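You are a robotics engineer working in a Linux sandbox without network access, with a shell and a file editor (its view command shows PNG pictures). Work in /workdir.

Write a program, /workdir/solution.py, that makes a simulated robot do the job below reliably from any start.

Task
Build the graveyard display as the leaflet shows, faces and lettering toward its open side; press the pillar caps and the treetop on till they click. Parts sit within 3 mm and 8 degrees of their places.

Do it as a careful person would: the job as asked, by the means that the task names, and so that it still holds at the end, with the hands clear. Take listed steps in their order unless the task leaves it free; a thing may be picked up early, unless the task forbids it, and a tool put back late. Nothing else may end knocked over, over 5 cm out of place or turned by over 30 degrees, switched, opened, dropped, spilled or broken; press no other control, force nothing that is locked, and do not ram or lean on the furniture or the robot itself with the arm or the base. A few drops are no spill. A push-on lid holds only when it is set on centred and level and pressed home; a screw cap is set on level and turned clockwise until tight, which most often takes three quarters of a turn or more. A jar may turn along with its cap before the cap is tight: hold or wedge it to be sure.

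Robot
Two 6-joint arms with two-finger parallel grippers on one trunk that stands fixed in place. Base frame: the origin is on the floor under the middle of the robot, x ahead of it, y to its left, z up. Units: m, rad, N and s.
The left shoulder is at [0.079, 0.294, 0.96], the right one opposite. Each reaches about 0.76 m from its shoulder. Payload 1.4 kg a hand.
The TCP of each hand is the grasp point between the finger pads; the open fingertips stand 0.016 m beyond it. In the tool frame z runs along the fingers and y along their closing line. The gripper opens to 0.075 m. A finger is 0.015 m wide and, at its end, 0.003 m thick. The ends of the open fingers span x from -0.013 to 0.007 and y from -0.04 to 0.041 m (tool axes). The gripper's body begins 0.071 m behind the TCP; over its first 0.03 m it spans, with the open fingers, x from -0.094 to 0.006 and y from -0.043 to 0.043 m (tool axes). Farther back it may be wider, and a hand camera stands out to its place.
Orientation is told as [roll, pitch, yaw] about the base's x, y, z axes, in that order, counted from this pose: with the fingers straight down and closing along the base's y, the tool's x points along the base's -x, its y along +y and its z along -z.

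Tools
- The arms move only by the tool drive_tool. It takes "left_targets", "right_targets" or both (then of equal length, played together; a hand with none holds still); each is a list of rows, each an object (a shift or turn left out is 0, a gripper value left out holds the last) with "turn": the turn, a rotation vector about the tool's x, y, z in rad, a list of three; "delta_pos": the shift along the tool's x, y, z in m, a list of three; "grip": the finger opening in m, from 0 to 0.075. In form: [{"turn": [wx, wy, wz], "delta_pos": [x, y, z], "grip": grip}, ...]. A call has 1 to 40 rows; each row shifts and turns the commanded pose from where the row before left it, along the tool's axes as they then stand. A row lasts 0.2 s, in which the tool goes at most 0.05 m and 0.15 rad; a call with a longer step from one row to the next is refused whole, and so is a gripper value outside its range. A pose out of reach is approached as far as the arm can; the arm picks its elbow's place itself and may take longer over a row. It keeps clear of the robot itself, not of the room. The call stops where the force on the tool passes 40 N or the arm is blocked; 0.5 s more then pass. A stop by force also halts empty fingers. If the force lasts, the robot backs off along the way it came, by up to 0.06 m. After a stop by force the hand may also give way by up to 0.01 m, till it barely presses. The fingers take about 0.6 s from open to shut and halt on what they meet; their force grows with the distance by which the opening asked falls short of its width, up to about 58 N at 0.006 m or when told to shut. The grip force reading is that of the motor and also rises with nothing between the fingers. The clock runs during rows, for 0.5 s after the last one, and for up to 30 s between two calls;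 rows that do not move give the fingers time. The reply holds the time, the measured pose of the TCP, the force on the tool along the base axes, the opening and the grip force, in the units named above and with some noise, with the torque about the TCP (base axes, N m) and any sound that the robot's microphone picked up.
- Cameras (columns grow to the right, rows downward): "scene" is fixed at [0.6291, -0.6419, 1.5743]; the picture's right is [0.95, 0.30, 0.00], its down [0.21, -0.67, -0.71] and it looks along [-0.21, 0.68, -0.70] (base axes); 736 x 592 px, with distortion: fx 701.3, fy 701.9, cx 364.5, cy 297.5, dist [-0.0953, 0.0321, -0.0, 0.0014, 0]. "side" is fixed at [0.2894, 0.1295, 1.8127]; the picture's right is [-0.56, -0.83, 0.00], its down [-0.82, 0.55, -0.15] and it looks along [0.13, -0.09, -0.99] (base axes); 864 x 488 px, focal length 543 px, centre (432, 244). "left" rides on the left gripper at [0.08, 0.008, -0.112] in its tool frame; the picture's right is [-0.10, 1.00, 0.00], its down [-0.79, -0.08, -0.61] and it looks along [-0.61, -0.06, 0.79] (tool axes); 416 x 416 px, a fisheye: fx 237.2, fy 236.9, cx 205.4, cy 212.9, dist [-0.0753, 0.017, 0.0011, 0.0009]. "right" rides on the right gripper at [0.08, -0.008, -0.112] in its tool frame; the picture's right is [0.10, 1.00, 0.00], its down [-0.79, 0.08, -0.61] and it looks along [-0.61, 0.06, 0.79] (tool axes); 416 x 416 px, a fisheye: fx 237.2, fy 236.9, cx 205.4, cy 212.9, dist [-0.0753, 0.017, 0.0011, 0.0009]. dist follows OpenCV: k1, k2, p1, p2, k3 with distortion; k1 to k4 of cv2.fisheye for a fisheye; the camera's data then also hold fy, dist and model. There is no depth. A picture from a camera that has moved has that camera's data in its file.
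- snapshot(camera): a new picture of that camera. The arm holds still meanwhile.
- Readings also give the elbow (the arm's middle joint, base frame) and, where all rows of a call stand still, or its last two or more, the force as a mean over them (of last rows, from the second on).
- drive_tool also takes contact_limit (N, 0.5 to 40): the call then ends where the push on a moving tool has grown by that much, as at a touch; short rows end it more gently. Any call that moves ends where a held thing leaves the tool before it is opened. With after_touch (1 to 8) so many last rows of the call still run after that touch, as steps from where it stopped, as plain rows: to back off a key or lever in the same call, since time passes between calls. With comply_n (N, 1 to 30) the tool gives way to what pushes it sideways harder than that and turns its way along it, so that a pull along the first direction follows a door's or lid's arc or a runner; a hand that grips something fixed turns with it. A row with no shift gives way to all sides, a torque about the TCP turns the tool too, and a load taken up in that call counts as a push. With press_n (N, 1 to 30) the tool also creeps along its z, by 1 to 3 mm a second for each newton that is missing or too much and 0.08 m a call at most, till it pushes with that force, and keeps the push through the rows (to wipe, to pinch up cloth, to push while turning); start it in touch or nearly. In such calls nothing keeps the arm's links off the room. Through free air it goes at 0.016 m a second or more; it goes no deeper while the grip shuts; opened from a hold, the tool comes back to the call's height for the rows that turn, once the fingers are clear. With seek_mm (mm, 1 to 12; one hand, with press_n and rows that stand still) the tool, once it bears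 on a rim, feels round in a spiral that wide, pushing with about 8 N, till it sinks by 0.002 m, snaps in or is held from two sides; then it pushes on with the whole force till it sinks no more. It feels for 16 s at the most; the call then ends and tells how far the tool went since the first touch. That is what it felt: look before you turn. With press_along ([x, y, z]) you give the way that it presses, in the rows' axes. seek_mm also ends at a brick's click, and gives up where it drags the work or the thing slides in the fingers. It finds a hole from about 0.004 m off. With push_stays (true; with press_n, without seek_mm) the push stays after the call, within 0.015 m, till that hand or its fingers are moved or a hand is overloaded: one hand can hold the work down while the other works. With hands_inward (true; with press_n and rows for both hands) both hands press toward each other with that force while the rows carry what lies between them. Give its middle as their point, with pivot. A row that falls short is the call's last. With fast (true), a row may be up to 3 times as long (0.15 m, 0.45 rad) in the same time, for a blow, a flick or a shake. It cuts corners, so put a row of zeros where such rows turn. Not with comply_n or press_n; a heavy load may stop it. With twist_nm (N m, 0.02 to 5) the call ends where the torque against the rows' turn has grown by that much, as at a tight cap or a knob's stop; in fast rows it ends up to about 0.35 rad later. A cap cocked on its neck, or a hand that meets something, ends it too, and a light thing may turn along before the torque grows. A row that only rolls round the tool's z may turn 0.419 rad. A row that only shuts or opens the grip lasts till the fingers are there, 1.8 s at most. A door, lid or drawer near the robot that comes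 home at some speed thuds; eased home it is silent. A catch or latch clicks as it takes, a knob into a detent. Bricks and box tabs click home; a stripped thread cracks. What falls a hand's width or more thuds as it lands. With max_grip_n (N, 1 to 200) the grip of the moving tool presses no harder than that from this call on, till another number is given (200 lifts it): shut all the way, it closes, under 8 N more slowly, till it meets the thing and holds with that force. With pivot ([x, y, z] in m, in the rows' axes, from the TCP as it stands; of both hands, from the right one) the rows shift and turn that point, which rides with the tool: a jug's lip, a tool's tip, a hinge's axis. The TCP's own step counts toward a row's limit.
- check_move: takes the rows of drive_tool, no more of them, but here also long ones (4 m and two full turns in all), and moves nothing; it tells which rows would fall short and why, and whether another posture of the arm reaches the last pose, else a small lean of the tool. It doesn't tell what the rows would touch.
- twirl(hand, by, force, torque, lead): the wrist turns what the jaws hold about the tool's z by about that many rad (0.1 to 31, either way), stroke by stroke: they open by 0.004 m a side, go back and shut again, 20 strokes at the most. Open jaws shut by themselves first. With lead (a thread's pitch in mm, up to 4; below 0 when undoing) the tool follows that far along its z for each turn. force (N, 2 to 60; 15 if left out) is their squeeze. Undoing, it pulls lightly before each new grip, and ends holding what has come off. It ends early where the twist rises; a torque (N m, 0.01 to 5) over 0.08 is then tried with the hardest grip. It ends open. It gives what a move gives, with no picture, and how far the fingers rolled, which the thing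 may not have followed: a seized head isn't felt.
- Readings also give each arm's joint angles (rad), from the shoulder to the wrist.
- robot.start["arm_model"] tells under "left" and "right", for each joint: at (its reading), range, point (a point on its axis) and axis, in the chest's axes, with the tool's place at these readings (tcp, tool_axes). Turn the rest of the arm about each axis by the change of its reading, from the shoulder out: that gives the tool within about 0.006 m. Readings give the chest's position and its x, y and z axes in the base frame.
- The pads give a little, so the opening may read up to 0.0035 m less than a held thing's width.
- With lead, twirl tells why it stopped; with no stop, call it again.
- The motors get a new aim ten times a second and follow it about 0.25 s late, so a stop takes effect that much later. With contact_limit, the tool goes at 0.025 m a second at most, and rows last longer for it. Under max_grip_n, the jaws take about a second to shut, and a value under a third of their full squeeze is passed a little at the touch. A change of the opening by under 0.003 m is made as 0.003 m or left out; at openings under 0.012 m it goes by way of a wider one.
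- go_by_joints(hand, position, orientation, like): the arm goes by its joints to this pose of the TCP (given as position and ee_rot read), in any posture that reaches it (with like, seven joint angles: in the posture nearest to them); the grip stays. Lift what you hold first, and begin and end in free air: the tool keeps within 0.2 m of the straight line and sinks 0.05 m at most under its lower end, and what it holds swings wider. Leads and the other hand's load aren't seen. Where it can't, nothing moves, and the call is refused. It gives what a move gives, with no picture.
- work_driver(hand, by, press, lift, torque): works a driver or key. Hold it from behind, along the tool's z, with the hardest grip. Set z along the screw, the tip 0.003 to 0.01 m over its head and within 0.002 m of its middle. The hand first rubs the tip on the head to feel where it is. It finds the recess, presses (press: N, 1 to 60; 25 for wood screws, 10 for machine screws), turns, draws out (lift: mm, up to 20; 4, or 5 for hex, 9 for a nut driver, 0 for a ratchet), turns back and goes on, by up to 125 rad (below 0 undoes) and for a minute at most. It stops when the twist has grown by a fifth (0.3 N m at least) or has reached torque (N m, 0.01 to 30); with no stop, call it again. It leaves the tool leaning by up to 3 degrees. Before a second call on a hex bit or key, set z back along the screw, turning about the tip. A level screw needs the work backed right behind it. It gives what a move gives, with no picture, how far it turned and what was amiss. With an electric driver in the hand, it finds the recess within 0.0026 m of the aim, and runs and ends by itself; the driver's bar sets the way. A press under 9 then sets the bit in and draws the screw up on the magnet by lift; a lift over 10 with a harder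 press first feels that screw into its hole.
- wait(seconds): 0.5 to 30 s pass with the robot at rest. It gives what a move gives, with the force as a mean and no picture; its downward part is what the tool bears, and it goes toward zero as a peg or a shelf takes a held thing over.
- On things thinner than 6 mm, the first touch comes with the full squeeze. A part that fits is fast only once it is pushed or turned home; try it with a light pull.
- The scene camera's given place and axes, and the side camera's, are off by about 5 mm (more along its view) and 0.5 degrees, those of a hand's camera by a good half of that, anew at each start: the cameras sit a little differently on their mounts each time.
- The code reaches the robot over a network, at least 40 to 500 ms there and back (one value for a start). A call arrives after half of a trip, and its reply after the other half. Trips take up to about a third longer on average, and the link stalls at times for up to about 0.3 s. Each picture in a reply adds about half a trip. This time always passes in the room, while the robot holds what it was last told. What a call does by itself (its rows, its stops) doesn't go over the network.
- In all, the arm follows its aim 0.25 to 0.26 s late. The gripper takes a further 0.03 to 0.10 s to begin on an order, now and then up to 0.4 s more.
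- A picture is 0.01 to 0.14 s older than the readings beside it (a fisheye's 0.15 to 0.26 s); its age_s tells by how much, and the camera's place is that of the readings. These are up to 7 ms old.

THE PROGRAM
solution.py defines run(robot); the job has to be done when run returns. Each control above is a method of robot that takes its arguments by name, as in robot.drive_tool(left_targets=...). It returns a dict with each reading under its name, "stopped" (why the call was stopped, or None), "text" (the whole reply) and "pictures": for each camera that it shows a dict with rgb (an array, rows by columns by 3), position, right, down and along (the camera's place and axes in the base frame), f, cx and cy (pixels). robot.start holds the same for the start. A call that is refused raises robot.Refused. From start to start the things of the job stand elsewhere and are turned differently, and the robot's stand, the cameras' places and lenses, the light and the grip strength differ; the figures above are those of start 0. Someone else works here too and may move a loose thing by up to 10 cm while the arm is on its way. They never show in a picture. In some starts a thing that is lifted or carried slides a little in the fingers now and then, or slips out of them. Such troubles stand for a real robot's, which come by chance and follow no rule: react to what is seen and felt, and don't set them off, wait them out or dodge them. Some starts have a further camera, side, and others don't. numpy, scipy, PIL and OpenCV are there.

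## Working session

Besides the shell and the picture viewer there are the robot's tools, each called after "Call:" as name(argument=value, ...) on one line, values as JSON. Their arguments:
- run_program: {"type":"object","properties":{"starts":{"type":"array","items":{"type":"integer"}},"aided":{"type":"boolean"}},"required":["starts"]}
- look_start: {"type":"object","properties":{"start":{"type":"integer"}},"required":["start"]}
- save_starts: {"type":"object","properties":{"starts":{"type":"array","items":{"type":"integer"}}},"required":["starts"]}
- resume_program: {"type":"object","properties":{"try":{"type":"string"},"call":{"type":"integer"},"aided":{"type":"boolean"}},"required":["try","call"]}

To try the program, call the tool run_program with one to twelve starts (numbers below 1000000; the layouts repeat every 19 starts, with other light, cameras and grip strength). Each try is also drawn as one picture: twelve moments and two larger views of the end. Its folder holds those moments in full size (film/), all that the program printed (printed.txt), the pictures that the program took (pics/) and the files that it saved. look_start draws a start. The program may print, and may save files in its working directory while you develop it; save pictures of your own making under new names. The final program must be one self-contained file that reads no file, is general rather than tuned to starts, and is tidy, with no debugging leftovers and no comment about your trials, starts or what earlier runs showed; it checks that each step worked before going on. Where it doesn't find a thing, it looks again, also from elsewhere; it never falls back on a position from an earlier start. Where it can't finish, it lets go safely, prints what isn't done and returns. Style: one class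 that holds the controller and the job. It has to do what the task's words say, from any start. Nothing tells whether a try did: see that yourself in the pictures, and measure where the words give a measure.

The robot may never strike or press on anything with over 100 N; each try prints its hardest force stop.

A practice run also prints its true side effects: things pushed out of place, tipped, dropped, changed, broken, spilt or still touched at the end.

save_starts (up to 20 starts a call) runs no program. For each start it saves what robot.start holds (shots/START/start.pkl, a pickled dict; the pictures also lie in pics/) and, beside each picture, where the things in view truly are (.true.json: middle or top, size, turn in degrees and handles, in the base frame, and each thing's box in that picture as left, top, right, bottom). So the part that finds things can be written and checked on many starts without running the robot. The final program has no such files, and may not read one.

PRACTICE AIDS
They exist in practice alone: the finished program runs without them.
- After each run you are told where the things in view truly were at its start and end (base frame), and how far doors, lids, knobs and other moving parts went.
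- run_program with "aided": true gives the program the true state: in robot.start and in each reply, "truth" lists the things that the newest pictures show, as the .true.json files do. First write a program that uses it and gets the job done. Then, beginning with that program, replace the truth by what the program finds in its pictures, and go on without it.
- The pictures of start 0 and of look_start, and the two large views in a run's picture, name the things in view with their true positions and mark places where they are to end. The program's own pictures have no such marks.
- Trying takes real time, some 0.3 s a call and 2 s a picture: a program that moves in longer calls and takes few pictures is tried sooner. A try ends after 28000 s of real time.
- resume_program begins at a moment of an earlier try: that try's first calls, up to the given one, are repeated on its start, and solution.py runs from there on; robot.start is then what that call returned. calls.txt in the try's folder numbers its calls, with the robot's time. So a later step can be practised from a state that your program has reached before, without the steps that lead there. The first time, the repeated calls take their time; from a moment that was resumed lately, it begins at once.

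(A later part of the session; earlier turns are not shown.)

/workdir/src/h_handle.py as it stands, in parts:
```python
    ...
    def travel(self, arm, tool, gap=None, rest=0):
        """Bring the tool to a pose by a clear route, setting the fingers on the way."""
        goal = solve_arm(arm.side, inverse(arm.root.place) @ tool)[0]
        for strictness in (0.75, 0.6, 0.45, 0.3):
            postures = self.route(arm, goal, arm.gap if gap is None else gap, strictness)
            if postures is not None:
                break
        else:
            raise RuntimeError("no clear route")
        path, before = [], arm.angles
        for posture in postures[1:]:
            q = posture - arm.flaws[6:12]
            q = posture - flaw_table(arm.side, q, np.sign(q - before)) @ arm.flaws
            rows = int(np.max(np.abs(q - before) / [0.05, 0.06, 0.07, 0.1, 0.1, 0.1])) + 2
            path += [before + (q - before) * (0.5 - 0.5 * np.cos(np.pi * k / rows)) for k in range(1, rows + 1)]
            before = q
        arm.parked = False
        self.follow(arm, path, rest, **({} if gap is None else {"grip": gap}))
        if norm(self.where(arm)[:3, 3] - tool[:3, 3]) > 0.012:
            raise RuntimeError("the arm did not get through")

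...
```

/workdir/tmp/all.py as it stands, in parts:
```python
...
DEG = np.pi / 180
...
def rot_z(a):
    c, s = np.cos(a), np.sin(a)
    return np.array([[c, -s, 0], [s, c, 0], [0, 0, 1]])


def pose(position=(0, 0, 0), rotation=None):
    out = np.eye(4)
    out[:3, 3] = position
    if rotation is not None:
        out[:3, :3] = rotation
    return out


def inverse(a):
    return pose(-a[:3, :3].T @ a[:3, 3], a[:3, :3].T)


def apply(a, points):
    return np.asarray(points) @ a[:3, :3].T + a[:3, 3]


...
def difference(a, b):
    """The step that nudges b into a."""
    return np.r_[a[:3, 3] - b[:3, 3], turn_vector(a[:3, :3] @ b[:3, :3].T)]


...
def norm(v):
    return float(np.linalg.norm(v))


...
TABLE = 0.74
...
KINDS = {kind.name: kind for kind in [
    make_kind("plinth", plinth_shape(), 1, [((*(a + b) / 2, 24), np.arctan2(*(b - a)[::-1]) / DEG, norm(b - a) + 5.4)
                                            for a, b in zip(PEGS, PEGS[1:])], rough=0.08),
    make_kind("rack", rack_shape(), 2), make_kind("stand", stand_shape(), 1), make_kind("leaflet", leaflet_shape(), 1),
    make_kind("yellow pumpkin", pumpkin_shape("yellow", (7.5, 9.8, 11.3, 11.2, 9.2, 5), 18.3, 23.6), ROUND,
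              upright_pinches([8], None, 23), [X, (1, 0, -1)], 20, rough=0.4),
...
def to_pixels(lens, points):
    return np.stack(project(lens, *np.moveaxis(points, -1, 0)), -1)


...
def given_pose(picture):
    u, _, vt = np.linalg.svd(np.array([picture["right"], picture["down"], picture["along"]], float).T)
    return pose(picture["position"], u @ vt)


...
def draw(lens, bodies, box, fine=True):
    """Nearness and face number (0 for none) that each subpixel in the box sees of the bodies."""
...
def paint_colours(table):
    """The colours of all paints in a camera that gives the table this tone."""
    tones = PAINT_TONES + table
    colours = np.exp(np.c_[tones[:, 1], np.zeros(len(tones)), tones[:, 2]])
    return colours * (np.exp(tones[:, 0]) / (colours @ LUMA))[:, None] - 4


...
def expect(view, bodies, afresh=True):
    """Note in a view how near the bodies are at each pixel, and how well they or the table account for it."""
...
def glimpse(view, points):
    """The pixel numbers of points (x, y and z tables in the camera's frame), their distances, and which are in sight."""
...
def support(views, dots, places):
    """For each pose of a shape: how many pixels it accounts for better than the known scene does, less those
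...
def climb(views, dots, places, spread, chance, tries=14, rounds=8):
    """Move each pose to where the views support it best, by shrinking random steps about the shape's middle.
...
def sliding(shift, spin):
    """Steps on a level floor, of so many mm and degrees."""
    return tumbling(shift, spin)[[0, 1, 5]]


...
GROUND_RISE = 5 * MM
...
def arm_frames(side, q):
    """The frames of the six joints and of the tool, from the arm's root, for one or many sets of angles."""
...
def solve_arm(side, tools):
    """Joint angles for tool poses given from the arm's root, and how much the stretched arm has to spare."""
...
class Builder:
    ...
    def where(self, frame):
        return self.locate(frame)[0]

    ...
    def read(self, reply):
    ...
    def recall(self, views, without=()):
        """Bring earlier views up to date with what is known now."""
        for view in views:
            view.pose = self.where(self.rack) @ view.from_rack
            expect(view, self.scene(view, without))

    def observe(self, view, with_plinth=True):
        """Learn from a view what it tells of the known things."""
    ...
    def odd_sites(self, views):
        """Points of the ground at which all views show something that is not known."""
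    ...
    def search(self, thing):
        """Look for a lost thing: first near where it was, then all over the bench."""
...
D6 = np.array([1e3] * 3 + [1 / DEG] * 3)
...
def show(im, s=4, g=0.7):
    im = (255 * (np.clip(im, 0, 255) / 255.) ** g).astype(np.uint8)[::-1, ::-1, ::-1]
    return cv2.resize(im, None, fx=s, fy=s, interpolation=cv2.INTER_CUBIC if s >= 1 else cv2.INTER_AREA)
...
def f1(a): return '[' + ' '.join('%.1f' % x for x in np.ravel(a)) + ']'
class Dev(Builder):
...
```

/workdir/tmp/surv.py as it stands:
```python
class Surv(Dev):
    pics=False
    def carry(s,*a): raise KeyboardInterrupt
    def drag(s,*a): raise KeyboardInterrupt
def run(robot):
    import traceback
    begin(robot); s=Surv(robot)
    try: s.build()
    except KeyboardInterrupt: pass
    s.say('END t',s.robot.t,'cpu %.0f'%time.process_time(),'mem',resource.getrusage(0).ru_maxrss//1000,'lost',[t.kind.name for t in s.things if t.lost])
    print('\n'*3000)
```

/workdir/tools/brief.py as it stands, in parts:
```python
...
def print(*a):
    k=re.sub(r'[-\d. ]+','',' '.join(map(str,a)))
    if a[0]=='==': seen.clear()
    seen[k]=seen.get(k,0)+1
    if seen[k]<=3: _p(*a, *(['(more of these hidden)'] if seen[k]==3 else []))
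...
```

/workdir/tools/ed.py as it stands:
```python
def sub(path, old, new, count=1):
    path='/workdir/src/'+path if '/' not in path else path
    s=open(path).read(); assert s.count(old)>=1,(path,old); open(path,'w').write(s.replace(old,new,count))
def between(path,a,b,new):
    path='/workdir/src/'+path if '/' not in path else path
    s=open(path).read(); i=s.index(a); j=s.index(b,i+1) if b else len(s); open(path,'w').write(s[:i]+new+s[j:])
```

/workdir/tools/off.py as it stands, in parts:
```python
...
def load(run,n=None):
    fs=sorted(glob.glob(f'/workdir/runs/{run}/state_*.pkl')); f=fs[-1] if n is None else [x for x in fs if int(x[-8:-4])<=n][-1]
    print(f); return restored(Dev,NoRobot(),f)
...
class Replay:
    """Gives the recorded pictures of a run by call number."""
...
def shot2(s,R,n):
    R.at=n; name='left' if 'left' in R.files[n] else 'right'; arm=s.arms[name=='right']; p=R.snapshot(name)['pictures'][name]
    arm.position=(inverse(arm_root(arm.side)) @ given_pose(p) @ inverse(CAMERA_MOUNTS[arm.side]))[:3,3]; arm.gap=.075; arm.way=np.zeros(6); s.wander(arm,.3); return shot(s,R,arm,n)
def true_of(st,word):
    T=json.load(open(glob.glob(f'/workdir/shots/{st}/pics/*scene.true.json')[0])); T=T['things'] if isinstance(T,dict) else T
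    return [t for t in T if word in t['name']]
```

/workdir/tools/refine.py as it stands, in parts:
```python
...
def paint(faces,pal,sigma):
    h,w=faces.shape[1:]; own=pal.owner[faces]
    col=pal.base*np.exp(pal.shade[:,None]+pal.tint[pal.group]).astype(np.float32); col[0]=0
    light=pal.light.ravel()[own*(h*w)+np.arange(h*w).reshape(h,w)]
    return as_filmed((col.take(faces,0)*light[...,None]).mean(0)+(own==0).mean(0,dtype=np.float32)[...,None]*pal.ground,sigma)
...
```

Call:
run_program(starts=[12,14,15,16,17,18], aided=true)

```text
start 12: the program ran to its end; ended at 121 s after 36 calls; force stops 0; side effects: none; picture: runs/039_start12/film.png
truly, at the start (base frame, m): display plinth middle [0.452, 0.124, 0.753], turned -89.0 degrees; stone pillar middle [0.404, 0.416, 0.772], turned 75.0 degrees; stone pillar middle [0.309, 0.263, 0.772], turned -4.0 degrees; stone pillar middle [0.606, 0.354, 0.772], turned -170.0 degrees; stone pillar middle [0.35, 0.243, 0.772], turned 163.0 degrees; fence panel middle [0.535, 0.305, 0.766], turned -90.0 degrees; fence panel middle [0.497, 0.305, 0.766], turned -90.0 degrees; fence panel middle [0.459, 0.305, 0.766], turned -90.0 degrees; headstone middle [0.521, -0.247, 0.767], turned 119.0 degrees; stone cross middle [0.5, -0.091, 0.773], turned -90.0 degrees; tree trunk middle [0.5, -0.145, 0.78], turned -90.0 degrees; moss mound middle [0.573, 0.123, 0.753], turned -12.0 degrees; orange model pumpkin middle [0.377, -0.045, 0.755], turned 12.0 degrees; yellow model pumpkin middle [0.571, 0.043, 0.752], turned -152.0 degrees; model ghost middle [0.304, -0.001, 0.76], turned -12.0 degrees; tiny doll middle [0.314, 0.182, 0.762], turned -76.0 degrees
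truly, at the end (base frame, m): display plinth middle [0.452, 0.124, 0.753], turned -89.0 degrees; stone pillar middle [0.404, 0.416, 0.772], turned 75.0 degrees; stone pillar middle [0.309, 0.263, 0.772], turned -4.0 degrees; stone pillar middle [0.606, 0.354, 0.772], turned -170.0 degrees; stone pillar middle [0.35, 0.243, 0.772], turned 163.0 degrees; fence panel middle [0.535, 0.305, 0.766], turned -90.0 degrees; fence panel middle [0.497, 0.305, 0.766], turned -90.0 degrees; fence panel middle [0.459, 0.305, 0.766], turned -90.0 degrees; headstone middle [0.521, -0.247, 0.767], turned 119.0 degrees; stone cross middle [0.5, -0.091, 0.773], turned -90.0 degrees; tree trunk middle [0.5, -0.145, 0.78], turned -90.0 degrees; moss mound middle [0.573, 0.123, 0.753], turned -12.0 degrees; orange model pumpkin middle [0.377, -0.045, 0.755], turned 12.0 degrees; yellow model pumpkin middle [0.571, 0.043, 0.752], turned -152.0 degrees; model ghost middle [0.304, -0.001, 0.76], turned -12.0 degrees; tiny doll middle [0.314, 0.182, 0.762], turned -76.0 degrees

start 14: the program ran to its end; ended at 121 s after 37 calls; force stops 0; side effects: none; picture: runs/039_start14/film.png
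truly, at the start (base frame, m): display plinth middle [0.628, 0.05, 0.753], turned -85.0 degrees; stone pillar middle [0.47, 0.09, 0.772], turned -4.0 degrees; stone pillar middle [0.518, 0.202, 0.772], turned 145.0 degrees; stone pillar middle [0.473, 0.355, 0.772], turned -124.0 degrees; stone pillar middle [0.475, -0.022, 0.772], turned -178.0 degrees; fence panel middle [0.685, 0.255, 0.766], turned -90.0 degrees; fence panel middle [0.647, 0.255, 0.766], turned -90.0 degrees; fence panel middle [0.609, 0.255, 0.766], turned -90.0 degrees; headstone middle [0.491, -0.072, 0.767], turned -62.0 degrees; stone cross middle [0.65, -0.141, 0.773], turned -90.0 degrees; tree trunk middle [0.65, -0.195, 0.78], turned -90.0 degrees; moss mound middle [0.44, -0.18, 0.753], turned -103.0 degrees; orange model pumpkin middle [0.589, -0.103, 0.755], turned 155.0 degrees; yellow model pumpkin middle [0.431, -0.014, 0.752], turned -44.0 degrees; model ghost middle [0.506, 0.252, 0.76], turned 99.0 degrees; tiny doll middle [0.445, -0.126, 0.762], turned -110.0 degrees
truly, at the end (base frame, m): display plinth middle [0.628, 0.05, 0.753], turned -85.0 degrees; stone pillar middle [0.47, 0.09, 0.772], turned -4.0 degrees; stone pillar middle [0.518, 0.202, 0.772], turned 145.0 degrees; stone pillar middle [0.473, 0.355, 0.772], turned -124.0 degrees; stone pillar middle [0.475, -0.022, 0.772], turned -178.0 degrees; fence panel middle [0.685, 0.255, 0.766], turned -90.0 degrees; fence panel middle [0.647, 0.255, 0.766], turned -90.0 degrees; fence panel middle [0.609, 0.255, 0.766], turned -90.0 degrees; headstone middle [0.491, -0.072, 0.767], turned -62.0 degrees; stone cross middle [0.65, -0.141, 0.773], turned -90.0 degrees; tree trunk middle [0.65, -0.195, 0.78], turned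 -90.0 degrees; moss mound middle [0.44, -0.18, 0.753], turned -103.0 degrees; orange model pumpkin middle [0.589, -0.103, 0.755], turned 155.0 degrees; yellow model pumpkin middle [0.431, -0.014, 0.752], turned -44.0 degrees; model ghost middle [0.506, 0.252, 0.76], turned 99.0 degrees; tiny doll middle [0.445, -0.126, 0.762], turned -110.0 degrees

start 15: the program ran to its end; ended at 159 s after 46 calls; force stops 0; side effects: none; picture: runs/039_start15/film.png
truly, at the start (base frame, m): display plinth middle [0.605, -0.022, 0.753], turned 82.0 degrees; stone pillar middle [0.531, 0.159, 0.772], turned 28.0 degrees; stone pillar middle [0.485, 0.028, 0.772], turned -173.0 degrees; stone pillar middle [0.484, 0.118, 0.772], turned -16.0 degrees; stone pillar middle [0.458, 0.188, 0.772], turned -152.0 degrees; fence panel middle [0.685, 0.155, 0.766], turned -90.0 degrees; fence panel middle [0.647, 0.155, 0.766], turned -90.0 degrees; fence panel middle [0.609, 0.155, 0.766], turned -90.0 degrees; headstone middle [0.443, -0.177, 0.767], turned 121.0 degrees; stone cross middle [0.65, -0.241, 0.773], turned -90.0 degrees; tree trunk middle [0.65, -0.295, 0.78], turned -90.0 degrees; moss mound middle [0.554, -0.244, 0.753], turned 33.0 degrees; orange model pumpkin middle [0.461, -0.039, 0.755], turned -43.0 degrees; yellow model pumpkin middle [0.694, -0.209, 0.752], turned 82.0 degrees; model ghost middle [0.448, -0.104, 0.76], turned -173.0 degrees; tiny doll middle [0.46, -0.274, 0.762], turned -44.0 degrees
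truly, at the end (base frame, m): display plinth middle [0.605, -0.022, 0.753], turned 82.0 degrees; stone pillar middle [0.531, 0.159, 0.772], turned 28.0 degrees; stone pillar middle [0.485, 0.028, 0.772], turned -173.0 degrees; stone pillar middle [0.484, 0.118, 0.772], turned -16.0 degrees; stone pillar middle [0.458, 0.188, 0.772], turned -152.0 degrees; fence panel middle [0.685, 0.155, 0.766], turned -90.0 degrees; fence panel middle [0.647, 0.155, 0.766], turned -90.0 degrees; fence panel middle [0.609, 0.155, 0.766], turned -90.0 degrees; headstone middle [0.443, -0.177, 0.767], turned 121.0 degrees; stone cross middle [0.65, -0.241, 0.773], turned -90.0 degrees; tree trunk middle [0.65, -0.295, 0.78], turned -90.0 degrees; moss mound middle [0.554, -0.244, 0.753], turned 33.0 degrees; orange model pumpkin middle [0.461, -0.039, 0.755], turned -43.0 degrees; yellow model pumpkin middle [0.694, -0.209, 0.752], turned 82.0 degrees; model ghost middle [0.448, -0.104, 0.76], turned -173.0 degrees; tiny doll middle [0.46, -0.274, 0.762], turned -44.0 degrees

start 16: the program ran to its end; ended at 109 s after 36 calls; force stops 0; side effects: none; picture: runs/039_start16/film.png
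truly, at the start (base frame, m): display plinth middle [0.546, 0.081, 0.753], turned -92.0 degrees; stone pillar middle [0.662, 0.352, 0.772], turned 143.0 degrees; stone pillar middle [0.357, 0.262, 0.772], turned -5.0 degrees; stone pillar middle [0.418, 0.228, 0.772], turned 111.0 degrees; stone pillar middle [0.448, 0.307, 0.772], turned 26.0 degrees; fence panel middle [0.585, 0.255, 0.766], turned -90.0 degrees; fence panel middle [0.547, 0.255, 0.766], turned -90.0 degrees; fence panel middle [0.509, 0.255, 0.766], turned -90.0 degrees; headstone middle [0.481, -0.067, 0.767], turned 153.0 degrees; stone cross middle [0.55, -0.141, 0.773], turned -90.0 degrees; tree trunk middle [0.55, -0.195, 0.78], turned -90.0 degrees; moss mound middle [0.363, 0.001, 0.753], turned 126.0 degrees; orange model pumpkin middle [0.439, -0.196, 0.755], turned -5.0 degrees; yellow model pumpkin middle [0.613, -0.16, 0.752], turned 120.0 degrees; model ghost middle [0.471, -0.113, 0.76], turned -153.0 degrees; tiny doll middle [0.368, -0.14, 0.762], turned -112.0 degrees
truly, at the end (base frame, m): display plinth middle [0.546, 0.081, 0.753], turned -92.0 degrees; stone pillar middle [0.662, 0.352, 0.772], turned 143.0 degrees; stone pillar middle [0.357, 0.262, 0.772], turned -5.0 degrees; stone pillar middle [0.418, 0.228, 0.772], turned 111.0 degrees; stone pillar middle [0.448, 0.307, 0.772], turned 26.0 degrees; fence panel middle [0.585, 0.255, 0.766], turned -90.0 degrees; fence panel middle [0.547, 0.255, 0.766], turned -90.0 degrees; fence panel middle [0.509, 0.255, 0.766], turned -90.0 degrees; headstone middle [0.481, -0.067, 0.767], turned 153.0 degrees; stone cross middle [0.55, -0.141, 0.773], turned -90.0 degrees; tree trunk middle [0.55, -0.195, 0.78], turned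 -90.0 degrees; moss mound middle [0.363, 0.001, 0.753], turned 126.0 degrees; orange model pumpkin middle [0.439, -0.196, 0.755], turned -5.0 degrees; yellow model pumpkin middle [0.613, -0.16, 0.752], turned 120.0 degrees; model ghost middle [0.471, -0.113, 0.76], turned -153.0 degrees; tiny doll middle [0.368, -0.14, 0.762], turned -112.0 degrees

start 17: the program ran to its end; ended at 135 s after 42 calls; force stops 0; side effects: none; picture: runs/039_start17/film.png
truly, at the start (base frame, m): display plinth middle [0.567, 0.113, 0.753], turned -90.0 degrees; stone pillar middle [0.413, 0.227, 0.772], turned -149.0 degrees; stone pillar middle [0.507, 0.285, 0.772], turned -49.0 degrees; stone pillar middle [0.499, -0.02, 0.772], turned 74.0 degrees; stone pillar middle [0.503, 0.348, 0.772], turned -59.0 degrees; fence panel middle [0.635, 0.305, 0.766], turned -90.0 degrees; fence panel middle [0.597, 0.305, 0.766], turned -90.0 degrees; fence panel middle [0.559, 0.305, 0.766], turned -90.0 degrees; headstone middle [0.485, 0.231, 0.767], turned -91.0 degrees; stone cross middle [0.6, -0.091, 0.773], turned -90.0 degrees; tree trunk middle [0.6, -0.145, 0.78], turned -90.0 degrees; moss mound middle [0.447, 0.149, 0.753], turned -76.0 degrees; orange model pumpkin middle [0.386, -0.088, 0.755], turned 97.0 degrees; yellow model pumpkin middle [0.378, -0.159, 0.752], turned -115.0 degrees; model ghost middle [0.64, -0.183, 0.76], turned -165.0 degrees; tiny doll middle [0.645, -0.011, 0.762], turned -144.0 degrees
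truly, at the end (base frame, m): display plinth middle [0.567, 0.113, 0.753], turned -90.0 degrees; stone pillar middle [0.413, 0.227, 0.772], turned -149.0 degrees; stone pillar middle [0.507, 0.285, 0.772], turned -49.0 degrees; stone pillar middle [0.499, -0.02, 0.772], turned 74.0 degrees; stone pillar middle [0.503, 0.348, 0.772], turned -59.0 degrees; fence panel middle [0.635, 0.305, 0.766], turned -90.0 degrees; fence panel middle [0.597, 0.305, 0.766], turned -90.0 degrees; fence panel middle [0.559, 0.305, 0.766], turned -90.0 degrees; headstone middle [0.485, 0.231, 0.767], turned -91.0 degrees; stone cross middle [0.6, -0.091, 0.773], turned -90.0 degrees; tree trunk middle [0.6, -0.145, 0.78], turned -90.0 degrees; moss mound middle [0.447, 0.149, 0.753], turned -76.0 degrees; orange model pumpkin middle [0.386, -0.088, 0.755], turned 97.0 degrees; yellow model pumpkin middle [0.378, -0.159, 0.752], turned -115.0 degrees; model ghost middle [0.64, -0.183, 0.76], turned -165.0 degrees; tiny doll middle [0.645, -0.011, 0.762], turned -144.0 degrees

start 18: the program ran to its end; ended at 182 s after 53 calls; force stops 0; side effects: none; picture: runs/039_start18/film.png
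truly, at the start (base frame, m): display plinth middle [0.532, 0.053, 0.753], turned -88.0 degrees; stone pillar middle [0.433, 0.291, 0.772], turned -168.0 degrees; stone pillar middle [0.696, 0.331, 0.772], turned -170.0 degrees; stone pillar middle [0.329, 0.241, 0.772], turned 118.0 degrees; stone pillar middle [0.42, 0.243, 0.772], turned 129.0 degrees; fence panel middle [0.585, 0.255, 0.766], turned -90.0 degrees; fence panel middle [0.547, 0.255, 0.766], turned -90.0 degrees; fence panel middle [0.509, 0.255, 0.766], turned -90.0 degrees; headstone middle [0.39, -0.119, 0.767], turned 172.0 degrees; stone cross middle [0.55, -0.141, 0.773], turned -90.0 degrees; tree trunk middle [0.55, -0.195, 0.78], turned -90.0 degrees; moss mound middle [0.377, -0.012, 0.753], turned -31.0 degrees; orange model pumpkin middle [0.436, -0.174, 0.755], turned 153.0 degrees; yellow model pumpkin middle [0.334, -0.124, 0.752], turned 95.0 degrees; model ghost middle [0.449, 0.19, 0.76], turned -137.0 degrees; tiny doll middle [0.594, -0.071, 0.762], turned -107.0 degrees
truly, at the end (base frame, m): display plinth middle [0.532, 0.053, 0.753], turned -88.0 degrees; stone pillar middle [0.433, 0.291, 0.772], turned -168.0 degrees; stone pillar middle [0.696, 0.331, 0.772], turned -170.0 degrees; stone pillar middle [0.329, 0.241, 0.772], turned 118.0 degrees; stone pillar middle [0.42, 0.243, 0.772], turned 129.0 degrees; fence panel middle [0.585, 0.255, 0.766], turned -90.0 degrees; fence panel middle [0.547, 0.255, 0.766], turned -90.0 degrees; fence panel middle [0.509, 0.255, 0.766], turned -90.0 degrees; headstone middle [0.39, -0.119, 0.767], turned 172.0 degrees; stone cross middle [0.55, -0.141, 0.773], turned -90.0 degrees; tree trunk middle [0.55, -0.195, 0.78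], turned -90.0 degrees; moss mound middle [0.377, -0.012, 0.753], turned -31.0 degrees; orange model pumpkin middle [0.436, -0.174, 0.755], turned 153.0 degrees; yellow model pumpkin middle [0.334, -0.124, 0.752], turned 95.0 degrees; model ghost middle [0.449, 0.19, 0.76], turned -137.0 degrees; tiny doll middle [0.594, -0.071, 0.762], turned -107.0 degrees
```

```bash
cd /workdir; python tools/brief.py '03[89]' 0 | cut -c1-130
python - <<'E'
import re,glob
for d in sorted(glob.glob('/workdir/runs/03[89]*')):
    out=[]
    for l in open(d+'/printed.txt'):
        if 'FOUND' in l:
            n=int(l.split()[0]); name=l.split('FOUND')[1].split('[')[0].strip(); e=re.search(r'err\[(.*)\]',l); up=re.search(r'up \[(.*?)\]',l).group(1).split()
            big=e and max(abs(float(x)) for x in e.group(1).split())>5
            if n>35 or big or (float(up[2])<.9 and name!='treetop'): out.append(f"{n} {name} up{up[2]} {e.group(1) if e else ''}")
    print(d[-11:],out)
E
```

```text
== 038_start10
   56 END t 208.5 cpu 25 mem 246 lost ['doll'] plans 0
== 038_start11
   36 END t 97.5 cpu 21 mem 247 lost [] plans 0
== 038_start3
   43 END t 154.8 cpu 23 mem 256 lost [] plans 0
== 038_start4
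   29 TROUBLE the arm did not get through 
   66 END t 224.6 cpu 25 mem 245 lost [] plans 0
== 038_start6
   36 END t 126.5 cpu 23 mem 247 lost [] plans 0
== 038_start8
   35 TROUBLE the arm did not get through 
   71 END t 228.1 cpu 28 mem 249 lost [] plans 0
== 039_start12
   36 END t 120.8 cpu 21 mem 246 lost [] plans 0
== 039_start14
   37 END t 121.3 cpu 19 mem 244 lost [] plans 0
== 039_start15
   9 TROUBLE the arm did not get through 
   46 END t 158.7 cpu 22 mem 251 lost [] plans 0
== 039_start16
   36 END t 109.0 cpu 21 mem 247 lost [] plans 0
== 039_start17
   42 END t 134.6 cpu 23 mem 246 lost [] plans 0
== 039_start18
   53 END t 181.2 cpu 27 mem 248 lost ['doll'] plans 0
038_start10 ['38 mound up1.0 2.5 4.8 0.2', '38 pillar up1.0 3.2 3.6 0.1', '38 pillar up1.0 3.9 6.7 0.1', '38 pillar up1.0 6.5 3.4 0.1', '38 pillar up1.0 8.1 4.9 0.1', '38 ghost up1.0 -5.7 2.8 -0.5', '38 cap up1.0 ', '38 treetop up0.1 ', '38 cap up1.0 ', '38 orange pumpkin up1.0 -7.1 3.3 -0.5', '38 headstone up1.0 4.4 7.2 0.3', '38 cap up1.0 ', '38 yellow pumpkin up1.0 -3.4 3.3 0.0', '38 cap up1.0 ']
038_start11 ['4 trunk up1.0 -8.4 0.3 -0.5', '4 cross up1.0 -7.2 0.6 -0.3', '36 headstone up1.0 -1.6 -0.5 0.3', '36 pillar up1.0 0.1 1.2 0.1', '36 treetop up0.1 ', '36 ghost up1.0 -2.7 0.4 -0.5', '36 orange pumpkin up1.0 -0.6 0.6 -0.5', '36 cap up1.0 ', '36 pillar up1.0 -0.1 1.5 0.1', '36 mound up1.0 -0.0 -0.5 0.2', '36 doll up1.0 -2.2 -1.4 0.5', '36 cap up1.0 ', '36 cap up1.0 ', '36 pillar up1.0 1.2 1.2 0.1', '36 yellow pumpkin up1.0 -0.7 1.6 0.0', '36 pillar up1.0 0.6 0.6 0.1', '36 cap up1.0 ']
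/038_start3 ['4 fence up1.0 8.4 -0.2 0.0', '4 fence up1.0 8.6 -1.1 0.0', '4 fence up1.0 8.8 -1.9 0.0', '36 headstone up1.0 1.2 -0.6 0.3', '36 pillar up1.0 -1.3 0.7 0.1', '36 ghost up1.0 1.1 -1.3 -0.5', '36 mound up1.0 0.4 -1.2 0.2', '36 cap up1.0 ', '36 pillar up1.0 -0.7 0.1 0.1', '36 treetop up0.1 ', '36 orange pumpkin up1.0 0.8 -1.4 -0.5', '36 pillar up1.0 -1.2 0.2 0.1', '36 cap up1.0 ', '36 yellow pumpkin up1.0 1.7 -0.7 0.0', '36 pillar up1.0 -1.4 0.7 0.1', '36 cap up1.0 ', '36 cap up1.0 ', '43 doll up0.0 9.1 -1.7 -9.1']
/038_start4 ['66 mound up1.0 -3.3 0.2 0.2', '66 pillar up1.0 -0.6 1.5 0.1', '66 headstone up1.0 -1.3 -1.0 0.3', '66 pillar up1.0 1.7 2.2 0.1', '66 ghost up1.0 -0.5 2.1 -0.5', '66 orange pumpkin up1.0 -3.2 0.7 -0.5', '66 pillar up1.0 0.2 2.5 0.1', '66 pillar up1.0 1.3 0.1 0.1', '66 cap up1.0 ', '66 cap up1.0 ', '66 cap up1.0 ', '66 yellow pumpkin up1.0 -1.5 2.1 0.0', '66 doll up1.0 0.1 -1.8 0.5', '66 cap up1.0 ', '66 treetop up0.1 ']
/038_start6 ['4 fence up1.0 -5.6 -4.2 0.0', '4 fence up1.0 -5.4 -3.5 0.0', '36 pillar up1.0 1.0 1.7 0.1', '36 pillar up1.0 0.2 1.9 0.1', '36 pillar up1.0 0.6 1.0 0.1', '36 doll up1.0 -0.9 0.3 0.5', '36 treetop up0.1 ', '36 mound up1.0 -0.2 -1.5 0.2', '36 headstone up1.0 -4.5 -2.8 0.3', '36 cap up1.0 ', '36 cap up1.0 ', '36 ghost up1.0 -3.3 -3.7 -0.5', '36 orange pumpkin up1.0 1.6 -0.4 -0.5', '36 pillar up1.0 3.4 -1.0 0.1', '36 cap up1.0 ', '36 yellow pumpkin up1.0 2.1 1.6 0.0', '36 cap up1.0 ']
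/038_start8 ['4 fence up1.0 8.7 -2.6 0.0', '4 fence up1.0 8.5 -1.2 0.0', '4 fence up1.0 8.9 -3.9 0.0', '4 trunk up1.0 -7.8 0.3 -0.5', '4 cross up1.0 -5.9 0.6 -0.2', '71 headstone up1.0 -4.1 1.0 0.3', '71 doll up1.0 -2.4 0.5 0.5', '71 mound up1.0 -3.4 1.6 0.2', '71 pillar up1.0 0.6 4.1 0.1', '71 ghost up1.0 -0.9 0.7 -0.5', '71 pillar up1.0 3.1 2.9 0.1', '71 orange pumpkin up1.0 -2.5 3.4 -0.5', '71 pillar up1.0 4.5 2.4 0.1', '71 cap up1.0 ', '71 treetop up0.1 ', '71 cap up1.0 ', '71 cap up1.0 ', '71 yellow pumpkin up1.0 -0.5 1.8 0.0', '71 cap up1.0 ', '71 pillar up1.0 4.3 3.8 0.1']
039_start12 ['4 cross up1.0 5.6 1.2 -0.3', '36 pillar up1.0 0.1 1.6 0.1', '36 pillar up1.0 -0.3 2.3 0.1', '36 ghost up1.0 -1.4 1.4 -0.5', '36 orange pumpkin up1.0 -2.0 -0.1 -0.5', '36 cap up1.0 ', '36 cap up1.0 ', '36 mound up1.0 0.7 -2.5 0.2', '36 headstone up1.0 -3.0 -2.6 0.3', '36 doll up1.0 -1.3 1.4 0.5', '36 cap up1.0 ', '36 cap up1.0 ', '36 yellow pumpkin up1.0 0.0 -0.6 0.0', '36 pillar up1.0 2.2 -0.2 0.1', '36 pillar up1.0 2.4 2.2 0.1', '36 treetop up0.1 ']
039_start14 ['4 fence up1.0 -9.5 -6.5 0.0', '4 trunk up1.0 10.9 -2.2 -0.5', '4 cross up1.0 8.5 -1.9 -0.3', '37 pillar up1.0 -1.4 -0.8 0.1', '37 pillar up1.0 -0.8 -0.9 0.1', '37 pillar up1.0 -1.1 1.1 0.1', '37 headstone up1.0 -1.3 -1.7 0.3', '37 mound up1.0 -2.1 -1.5 0.2', '37 treetop up0.1 ', '37 ghost up1.0 -1.2 0.8 -0.5', '37 doll up1.0 -1.2 -1.9 0.5', '37 orange pumpkin up1.0 0.0 -1.6 -0.5', '37 cap up1.0 ', '37 cap up1.0 ', '37 cap up1.0 ', '37 yellow pumpkin up1.0 -1.9 -1.3 0.0', '37 pillar up1.0 -2.0 0.6 0.1', '37 cap up1.0 ']
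039_start15 ['4 fence up1.0 -11.8 2.9 0.0', '4 fence up1.0 -11.6 4.5 0.0', '8 trunk up1.0 9.3 6.9 -0.5', '46 pillar up1.0 -2.0 -1.8 0.1', '46 pillar up1.0 -3.3 -1.0 0.1', '46 pillar up1.0 -3.1 -0.0 0.1', '46 mound up1.0 3.6 -2.0 0.2', '46 pillar up1.0 -4.9 -0.9 0.1', '46 headstone up1.0 1.1 -2.8 0.3', '46 ghost up1.0 0.1 -2.5 -0.5', '46 treetop up0.1 ', '46 doll up1.0 3.1 -4.3 0.5', '46 cap up1.0 ', '46 orange pumpkin up1.0 -0.7 -2.0 -0.5', '46 cap up1.0 ', '46 cap up1.0 ', '46 cap up1.0 ', '46 yellow pumpkin up1.0 2.6 0.6 0.0']
039_start16 ['4 fence up1.0 -3.6 -6.8 0.0', '4 trunk up1.0 20.3 -0.7 -0.5', '4 cross up1.0 17.3 -0.5 -0.3', '36 mound up1.0 -1.7 1.3 0.2', '36 pillar up1.0 1.7 4.0 0.1', '36 pillar up1.0 1.6 1.6 0.1', '36 headstone up1.0 -1.4 -0.3 0.3', '36 ghost up1.0 -2.3 -1.0 -0.5', '36 pillar up1.0 2.5 2.4 0.1', '36 treetop up0.1 ', '36 cap up1.0 ', '36 orange pumpkin up1.0 -4.3 -0.9 -0.5', '36 cap up1.0 ', '36 doll up1.0 -3.6 1.1 0.5', '36 pillar up1.0 3.8 -0.4 0.1', '36 yellow pumpkin up1.0 -2.8 -1.4 0.0', '36 cap up1.0 ', '36 cap up1.0 ']
039_start17 ['4 fence up1.0 -11.0 -9.1 0.0', '4 fence up1.0 -10.9 -7.0 0.0', '4 trunk up1.0 14.1 -3.8 -0.5', '4 cross up1.0 11.0 -3.6 -0.2', '36 pillar up1.0 2.1 -1.1 0.1', '36 treetop up0.1 ', '36 mound up1.0 0.6 -1.2 0.2', '36 pillar up1.0 -2.2 0.3 0.1', '36 pillar up1.0 -1.2 -1.3 0.1', '36 headstone up1.0 -2.4 -0.3 0.3', '36 orange pumpkin up1.0 2.7 -3.8 -0.5', '36 cap up1.0 ', '36 ghost up1.0 5.1 0.2 -0.5', '36 pillar up1.0 -3.2 0.7 0.1', '36 cap up1.0 ', '36 cap up1.0 ', '36 yellow pumpkin up1.0 2.8 -3.4 0.0', '36 cap up1.0 ', '42 doll up0.0 13.3 -8.7 -9.1']
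039_start18 ['36 headstone up1.0 -0.7 0.1 0.3', '36 mound up1.0 -0.6 0.2 0.2', '36 pillar up1.0 0.3 0.9 0.1', '36 pillar up1.0 0.0 1.3 0.1', '36 orange pumpkin up1.0 -1.2 -0.7 -0.5', '36 ghost up1.0 0.6 0.9 -0.5', '36 treetop up0.1 ', '36 cap up1.0 ', '36 cap up1.0 ', '36 pillar up1.0 -0.4 1.3 0.1', '36 cap up1.0 ', '36 yellow pumpkin up1.0 -1.8 0.6 0.0', '36 pillar up1.0 1.4 0.7 0.1', '36 cap up1.0 ']
```

```bash
cd /workdir; cat > tmp/t85.py <<'E'
exec(open('/workdir/tools/off.py').read())
def moves(run):
    f=open(f'/workdir/runs/{run}/moves.pkl','rb')
    while True:
        try: yield pickle.load(f)
        except EOFError: return
for run,n in (('038_start4',29),('038_start8',35),('039_start15',9)):
    for m in moves(run):
        if m['n']==n:
            T=lambda q:arm_frames(m['side'],q)[6]
            print(run,m['side'],'rows',len(m['sent']),'goal',m['path'][-1].round(2),'err',((m['a1']-m['path'][-1])*1e3).round(),'cart',f1(difference(T(m['a1']),T(m['path'][-1]))*D6),m['stopped'],'spare',f1([solve_arm(m['side'],T(q))[1]*1e3 for q in m['path'][::4]]))
E
python tmp/t85.py; python - <<'E'
exec(open('/workdir/tools/off.py').read())
ims=[]
for run,st in (('038_start10',10),('039_start18',18),('038_start3',3),('039_start17',17)):
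    c=np.array(true_of(st,'doll')[0]['centre']); row=[]
    for f in sorted(glob.glob(f'/workdir/runs/{run}/pics/*.png')):
        if '000_' in f or '_end' in f or 'scene' in f or 'side' in f: continue
        p=json.load(open(f[:-4]+'.json')); p['rgb']=cv2.imread(f)
        if 'centre' in p: p['cx'],p['cy']=p['centre']
        L=Record(fx=p['f'],fy=p['fy'],cx=p['cx'],cy=p['cy'],dist=p['dist']); q=apply(inverse(given_pose(p)),c); u,v=to_pixels(L,q).astype(int)
        if 45<u<370 and 45<v<330: row.append((norm(q),cv2.resize(p['rgb'][v-45:v+45,u-45:u+45][::-1,::-1],None,fx=2,fy=2,interpolation=cv2.INTER_CUBIC)))
    row.sort(key=lambda r:r[0]); print(run,[round(r[0],2) for r in row]); row=[r[1] for r in row[:6]]; ims.append(np.hstack(row+[row[0]*0]*(6-len(row))))
cv2.imwrite('/workdir/tmp/a.png',np.vstack(ims))
E
```

```text
038_start4 -1 rows 19 goal [ 1.17  0.91  1.25  0.12  1.81 -0.08] err [-3. 12. 15. -8. -3. -3.] cart [-0.4 -4.4 -12.0 -1.1 0.4 0.1] None spare [30.6 36.8 49.0 60.6]
038_start8 -1 rows 23 goal [ 0.11  0.99  0.73  1.05  1.03 -0.59] err [ -0. -27.   4.   5.  -2.  -4.] cart [-0.5 -0.2 12.5 0.1 -1.1 0.2] None spare [24.4 23.0 20.4 17.7 15.9]
039_start15 1 rows 29 goal [ 0.26  1.06  0.78  1.15  1.52 -1.57] err [-1. 22. -1. 19. -6. -2.] cart [-6.8 1.3 -12.0 0.3 2.3 -0.1] None spare [15.0 15.2 15.9 16.7 17.5 18.2 18.5]
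038_start10 [0.26, 0.29, 0.29, 0.31, 0.36, 0.36, 0.36, 0.38, 0.4, 0.4, 0.41, 0.43, 0.44, 0.45, 0.53, 0.58, 0.59, 0.63]
039_start18 [0.22, 0.24, 0.24, 0.29, 0.31, 0.33, 0.34, 0.34, 0.35, 0.35, 0.36, 0.38, 0.39, 0.4, 0.4, 0.41, 0.43, 0.47, 0.48, 0.49, 0.53, 0.54, 0.56]
038_start3 [0.23, 0.26, 0.28, 0.29, 0.31, 0.35, 0.36, 0.37, 0.37, 0.37, 0.39, 0.46, 0.47, 0.52, 0.53, 0.54, 0.54]
039_start17 [0.24, 0.3, 0.31, 0.31, 0.32, 0.35, 0.35, 0.37, 0.41, 0.42, 0.44, 0.44, 0.45, 0.54, 0.55, 0.58]
```

View /workdir/tmp/a.png

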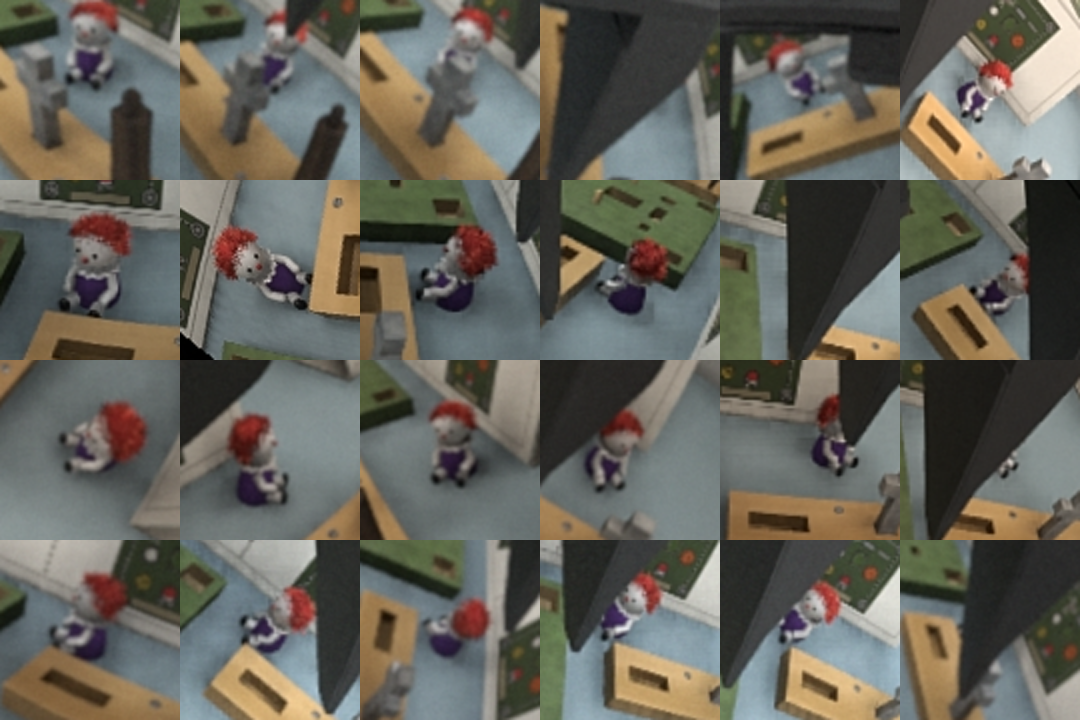

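```bash
cd /workdir; PYTHONPATH=tools python - <<'E'
from ed import *
sub('h_handle.py',"tool[:3, 3]) > 0.012:\n            raise RuntimeError(\"the arm did","tool[:3, 3]) > 0.025:\n            raise RuntimeError(\"the arm did")
E
cat > tmp/t86.py <<'E'
exec(open('/workdir/tools/off.py').read())
os.chdir('/workdir/tmp/out')
Dev.note=lambda s,*a:None
def views_for(run,n):
    s=load(run,n); R=Replay(run); views=[]
    for k in sorted(R.files):
        if k<=n: views.append(s.observe(shot2(s,R,k)))
    return s,views
if __name__=='__main__' and 't86' in sys.argv[0]:
  ims=[]
  for run,st,n in (('039_start18',18,36),('038_start10',10,38),('038_start3',3,36),('039_start17',17,36)):
    s,views=views_for(run,n); s.recall(views); d=true_of(st,'doll')[0]; P=true_of(st,'plinth')[0]
    c=np.array(d['centre'])-P['centre']+s.where(s.plinth)[:3,3]; c[2]=TABLE
    sites=s.odd_sites(views); print(run,'doll at',f1(c*1e3),'in leaflet',f1(apply(inverse(s.where(s.leaflet)),c)*1e3),'sites',len(sites),'nearest',f1(np.sort(np.linalg.norm(sites-c,axis=1))[:2]*1e3))
    kind=KINDS['doll']; T=climb(views,kind.dots,pose(c,rot_z(d['yaw']*DEG))[None],sliding(4,10),s.chance); print('  true support',f1(support(views,kind.dots,T)))
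    pts=T[0,:3,3][None]+Z*GROUND_RISE; row=[]
    for v in views:
        px,di,cl=glimpse(v,apply(inverse(v.pose),pts).T)
        if cl[0]: row.append((round(float(di[0]),2),round(float(v.explained[px[0]]),2),round(float(v.bare[px[0]]),2)))
    print('  ',row)
E
python tmp/t86.py
```

```text
/workdir/runs/039_start18/state_0036.pkl
039_start18 doll at [592.7 -72.1 740.0] in leaflet [126.6 -61.2 0.0] sites 29 nearest [246.6 248.7]
  true support [1873.2 7024.7 4426.8]
   [(0.3, 0.0, 0.0), (0.26, 0.99, 0.46)]
/workdir/runs/038_start10/state_0038.pkl
038_start10 doll at [701.8 -109.9 740.0] in leaflet [136.8 -39.0 0.0] sites 30 nearest [5.3 232.6]
  true support [955.0 5925.7 3558.8]
   [(0.64, 0.63, 0.63), (0.41, 0.0, 0.0), (0.38, 0.67, 0.67), (0.45, 0.0, 0.0), (0.42, 0.0, 0.0), (0.59, 0.0, 0.0), (0.32, 0.91, 0.91), (0.54, 0.0, 0.0), (0.28, 0.0, 0.0), (0.31, 0.0, 0.0), (0.44, 0.0, 0.0), (0.44, 0.0, 0.0)]
/workdir/runs/038_start3/state_0036.pkl
038_start3 doll at [560.1 -120.4 740.0] in leaflet [178.4 -39.3 0.0] sites 27 nearest [8.8 209.2]
  true support [1753.2 7399.7 4365.9]
   [(0.55, 0.0, 0.0), (0.47, 0.0, 0.0), (0.4, 0.96, 0.96), (0.31, 0.87, 0.87), (0.48, 0.0, 0.0), (0.27, 0.0, 0.0), (0.29, 0.0, 0.0), (0.24, 0.01, 0.01), (0.26, 0.07, 0.07)]
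/workdir/runs/039_start17/state_0036.pkl
039_start17 doll at [636.9 -1.8 740.0] in leaflet [98.3 -39.3 0.0] sites 31 nearest [7.4 12.3]
  true support [975.9 5586.7 3100.6]
   [(0.56, 0.02, 0.02), (0.32, 0.29, 0.29), (0.31, 0.84, 0.84), (0.59, 0.0, 0.0), (0.45, 0.91, 0.91), (0.4, 0.0, 0.0), (0.56, 0.0, 0.0), (0.38, 0.0, 0.0), (0.26, 0.33, 0.33), (0.32, 0.0, 0.0)]
```

```bash
cd /workdir; cat > tmp/t87.py <<'E'
import sys; sys.argv=['x']
exec(open('/workdir/tmp/t86.py').read())
rows=[]
for run,st,n in (('039_start18',18,36),('039_start17',17,36)):
    s,views=views_for(run,n); s.recall(views); d=true_of(st,'doll')[0]; P=true_of(st,'plinth')[0]
    c=np.array(d['centre'])-P['centre']+s.where(s.plinth)[:3,3]; c[2]=TABLE
    kind=KINDS['doll']; T=climb(views,kind.dots,pose(c,rot_z(d['yaw']*DEG))[None],sliding(4,10),s.chance)
    sup=[support([v],kind.dots,T)[:,0] for v in views]; row=[]
    for k in np.argsort([-x[1] for x in sup])[:4]:
        v=views[k]; u,w=to_pixels(v.lens,apply(inverse(v.pose)@T[0],kind.shape.middle)).astype(int); u=np.clip(u,40,376); w=np.clip(w,40,376); A=np.s_[w-40:w+40,u-40:u+40]
        e0=v.explained.reshape(416,416).copy(); near,faces=draw(v.lens,[Record(shape=kind.shape,place=inverse(v.pose)@T[0])],(0,0,416,416),False)
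        pa=np.where(faces[0]>0,kind.shape.paints[faces[0]-1],0); paint=paint_colours(v.table)[pa]
        expect(v,[Record(shape=kind.shape,place=inverse(v.pose)@T[0])],False); e1=v.explained.reshape(416,416)
        g=lambda e:np.dstack([e[A]*255]*3)
        row.append(np.vstack([show(x,2.5) for x in (v.image[A],paint[A],g(e0),g(e1))])); print(f1(sup[k]))
    rows.append(np.hstack(row))
cv2.imwrite('/workdir/tmp/a.png',np.hstack(rows))
E
python tmp/t87.py
```

```text
/workdir/runs/039_start18/state_0036.pkl
[421.3 1494.1 899.2]
[463.6 1287.5 864.4]
[324.7 1175.0 763.9]
[399.1 896.3 626.3]
/workdir/runs/039_start17/state_0036.pkl
[261.2 1284.0 783.8]
[169.0 932.5 502.3]
[271.7 827.5 454.0]
[82.4 796.1 419.8]
```

View /workdir/tmp/a.png

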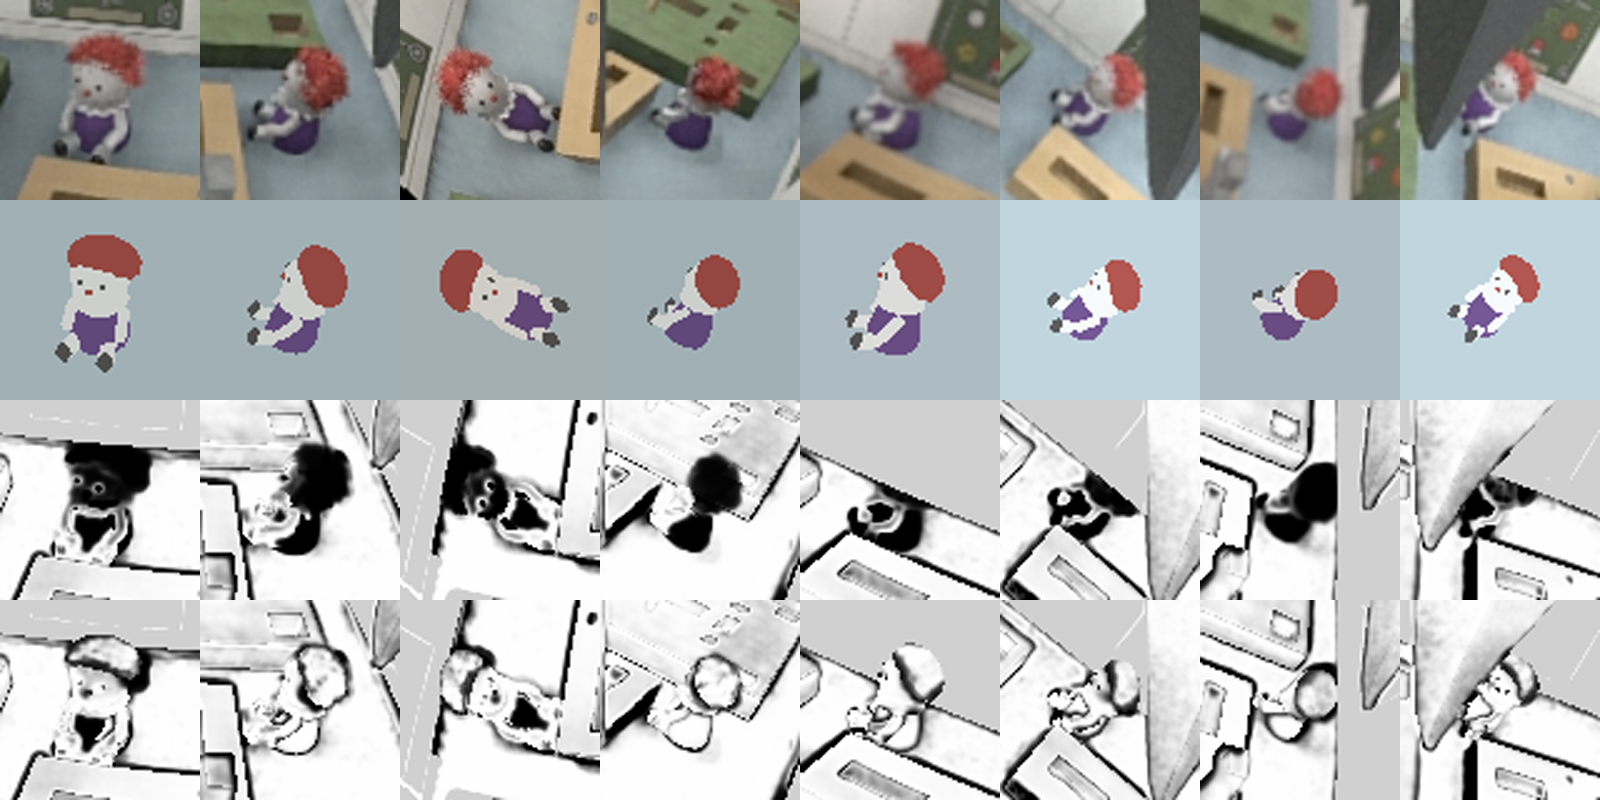

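```bash
cd /workdir; python - <<'E'
import re,glob,collections
import numpy as np
R=collections.defaultdict(list)
for d in sorted(glob.glob('/workdir/runs/03[789]*')):
    for l in open(d+'/printed.txt'):
        if 'FOUND' in l:
            name=l.split('FOUND')[1].split('[')[0].strip(); g=[float(x) for x in re.search(r'yaw -?\d+ \[(.*?)\]',l).group(1).split()]; up=float(re.search(r'up \[(.*?)\]',l).group(1).split()[2])
            if int(l.split()[0])>20: R[name+('' if up>.9 else ' lying')].append((g[0]/g[1],g[2]/g[1]))
for k,v in R.items(): v=np.array(sorted(v)); print(k,len(v),'gain',v[:4,0].round(2),np.median(v[:,0]).round(2),'alike',v[:,1].min().round(2),np.median(v[:,1]).round(2))
E
```

```text
mound 18 gain [0.57 0.64 0.65 0.65] 0.73 alike 0.71 0.81
headstone 17 gain [0.46 0.57 0.57 0.61] 0.67 alike 0.78 0.85
ghost 18 gain [0.63 0.75 0.77 0.78] 0.8 alike 0.87 0.93
treetop lying 18 gain [0.23 0.26 0.37 0.71] 0.78 alike 0.55 0.86
orange pumpkin 19 gain [0.74 0.74 0.74 0.74] 0.77 alike 0.8 0.82
pillar 72 gain [0.37 0.48 0.49 0.5 ] 0.73 alike 0.82 0.91
cap 72 gain [0.31 0.68 0.7  0.71] 0.82 alike 0.61 0.94
yellow pumpkin 18 gain [0.62 0.65 0.69 0.7 ] 0.73 alike 0.72 0.8
doll 14 gain [0.26 0.28 0.3  0.31] 0.36 alike 0.49 0.6
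headstone lying 1 gain [0.55] 0.55 alike 0.78 0.78
cross lying 1 gain [0.5] 0.5 alike 0.76 0.76
doll lying 2 gain [0.21 0.31] 0.26 alike 0.58 0.59
```

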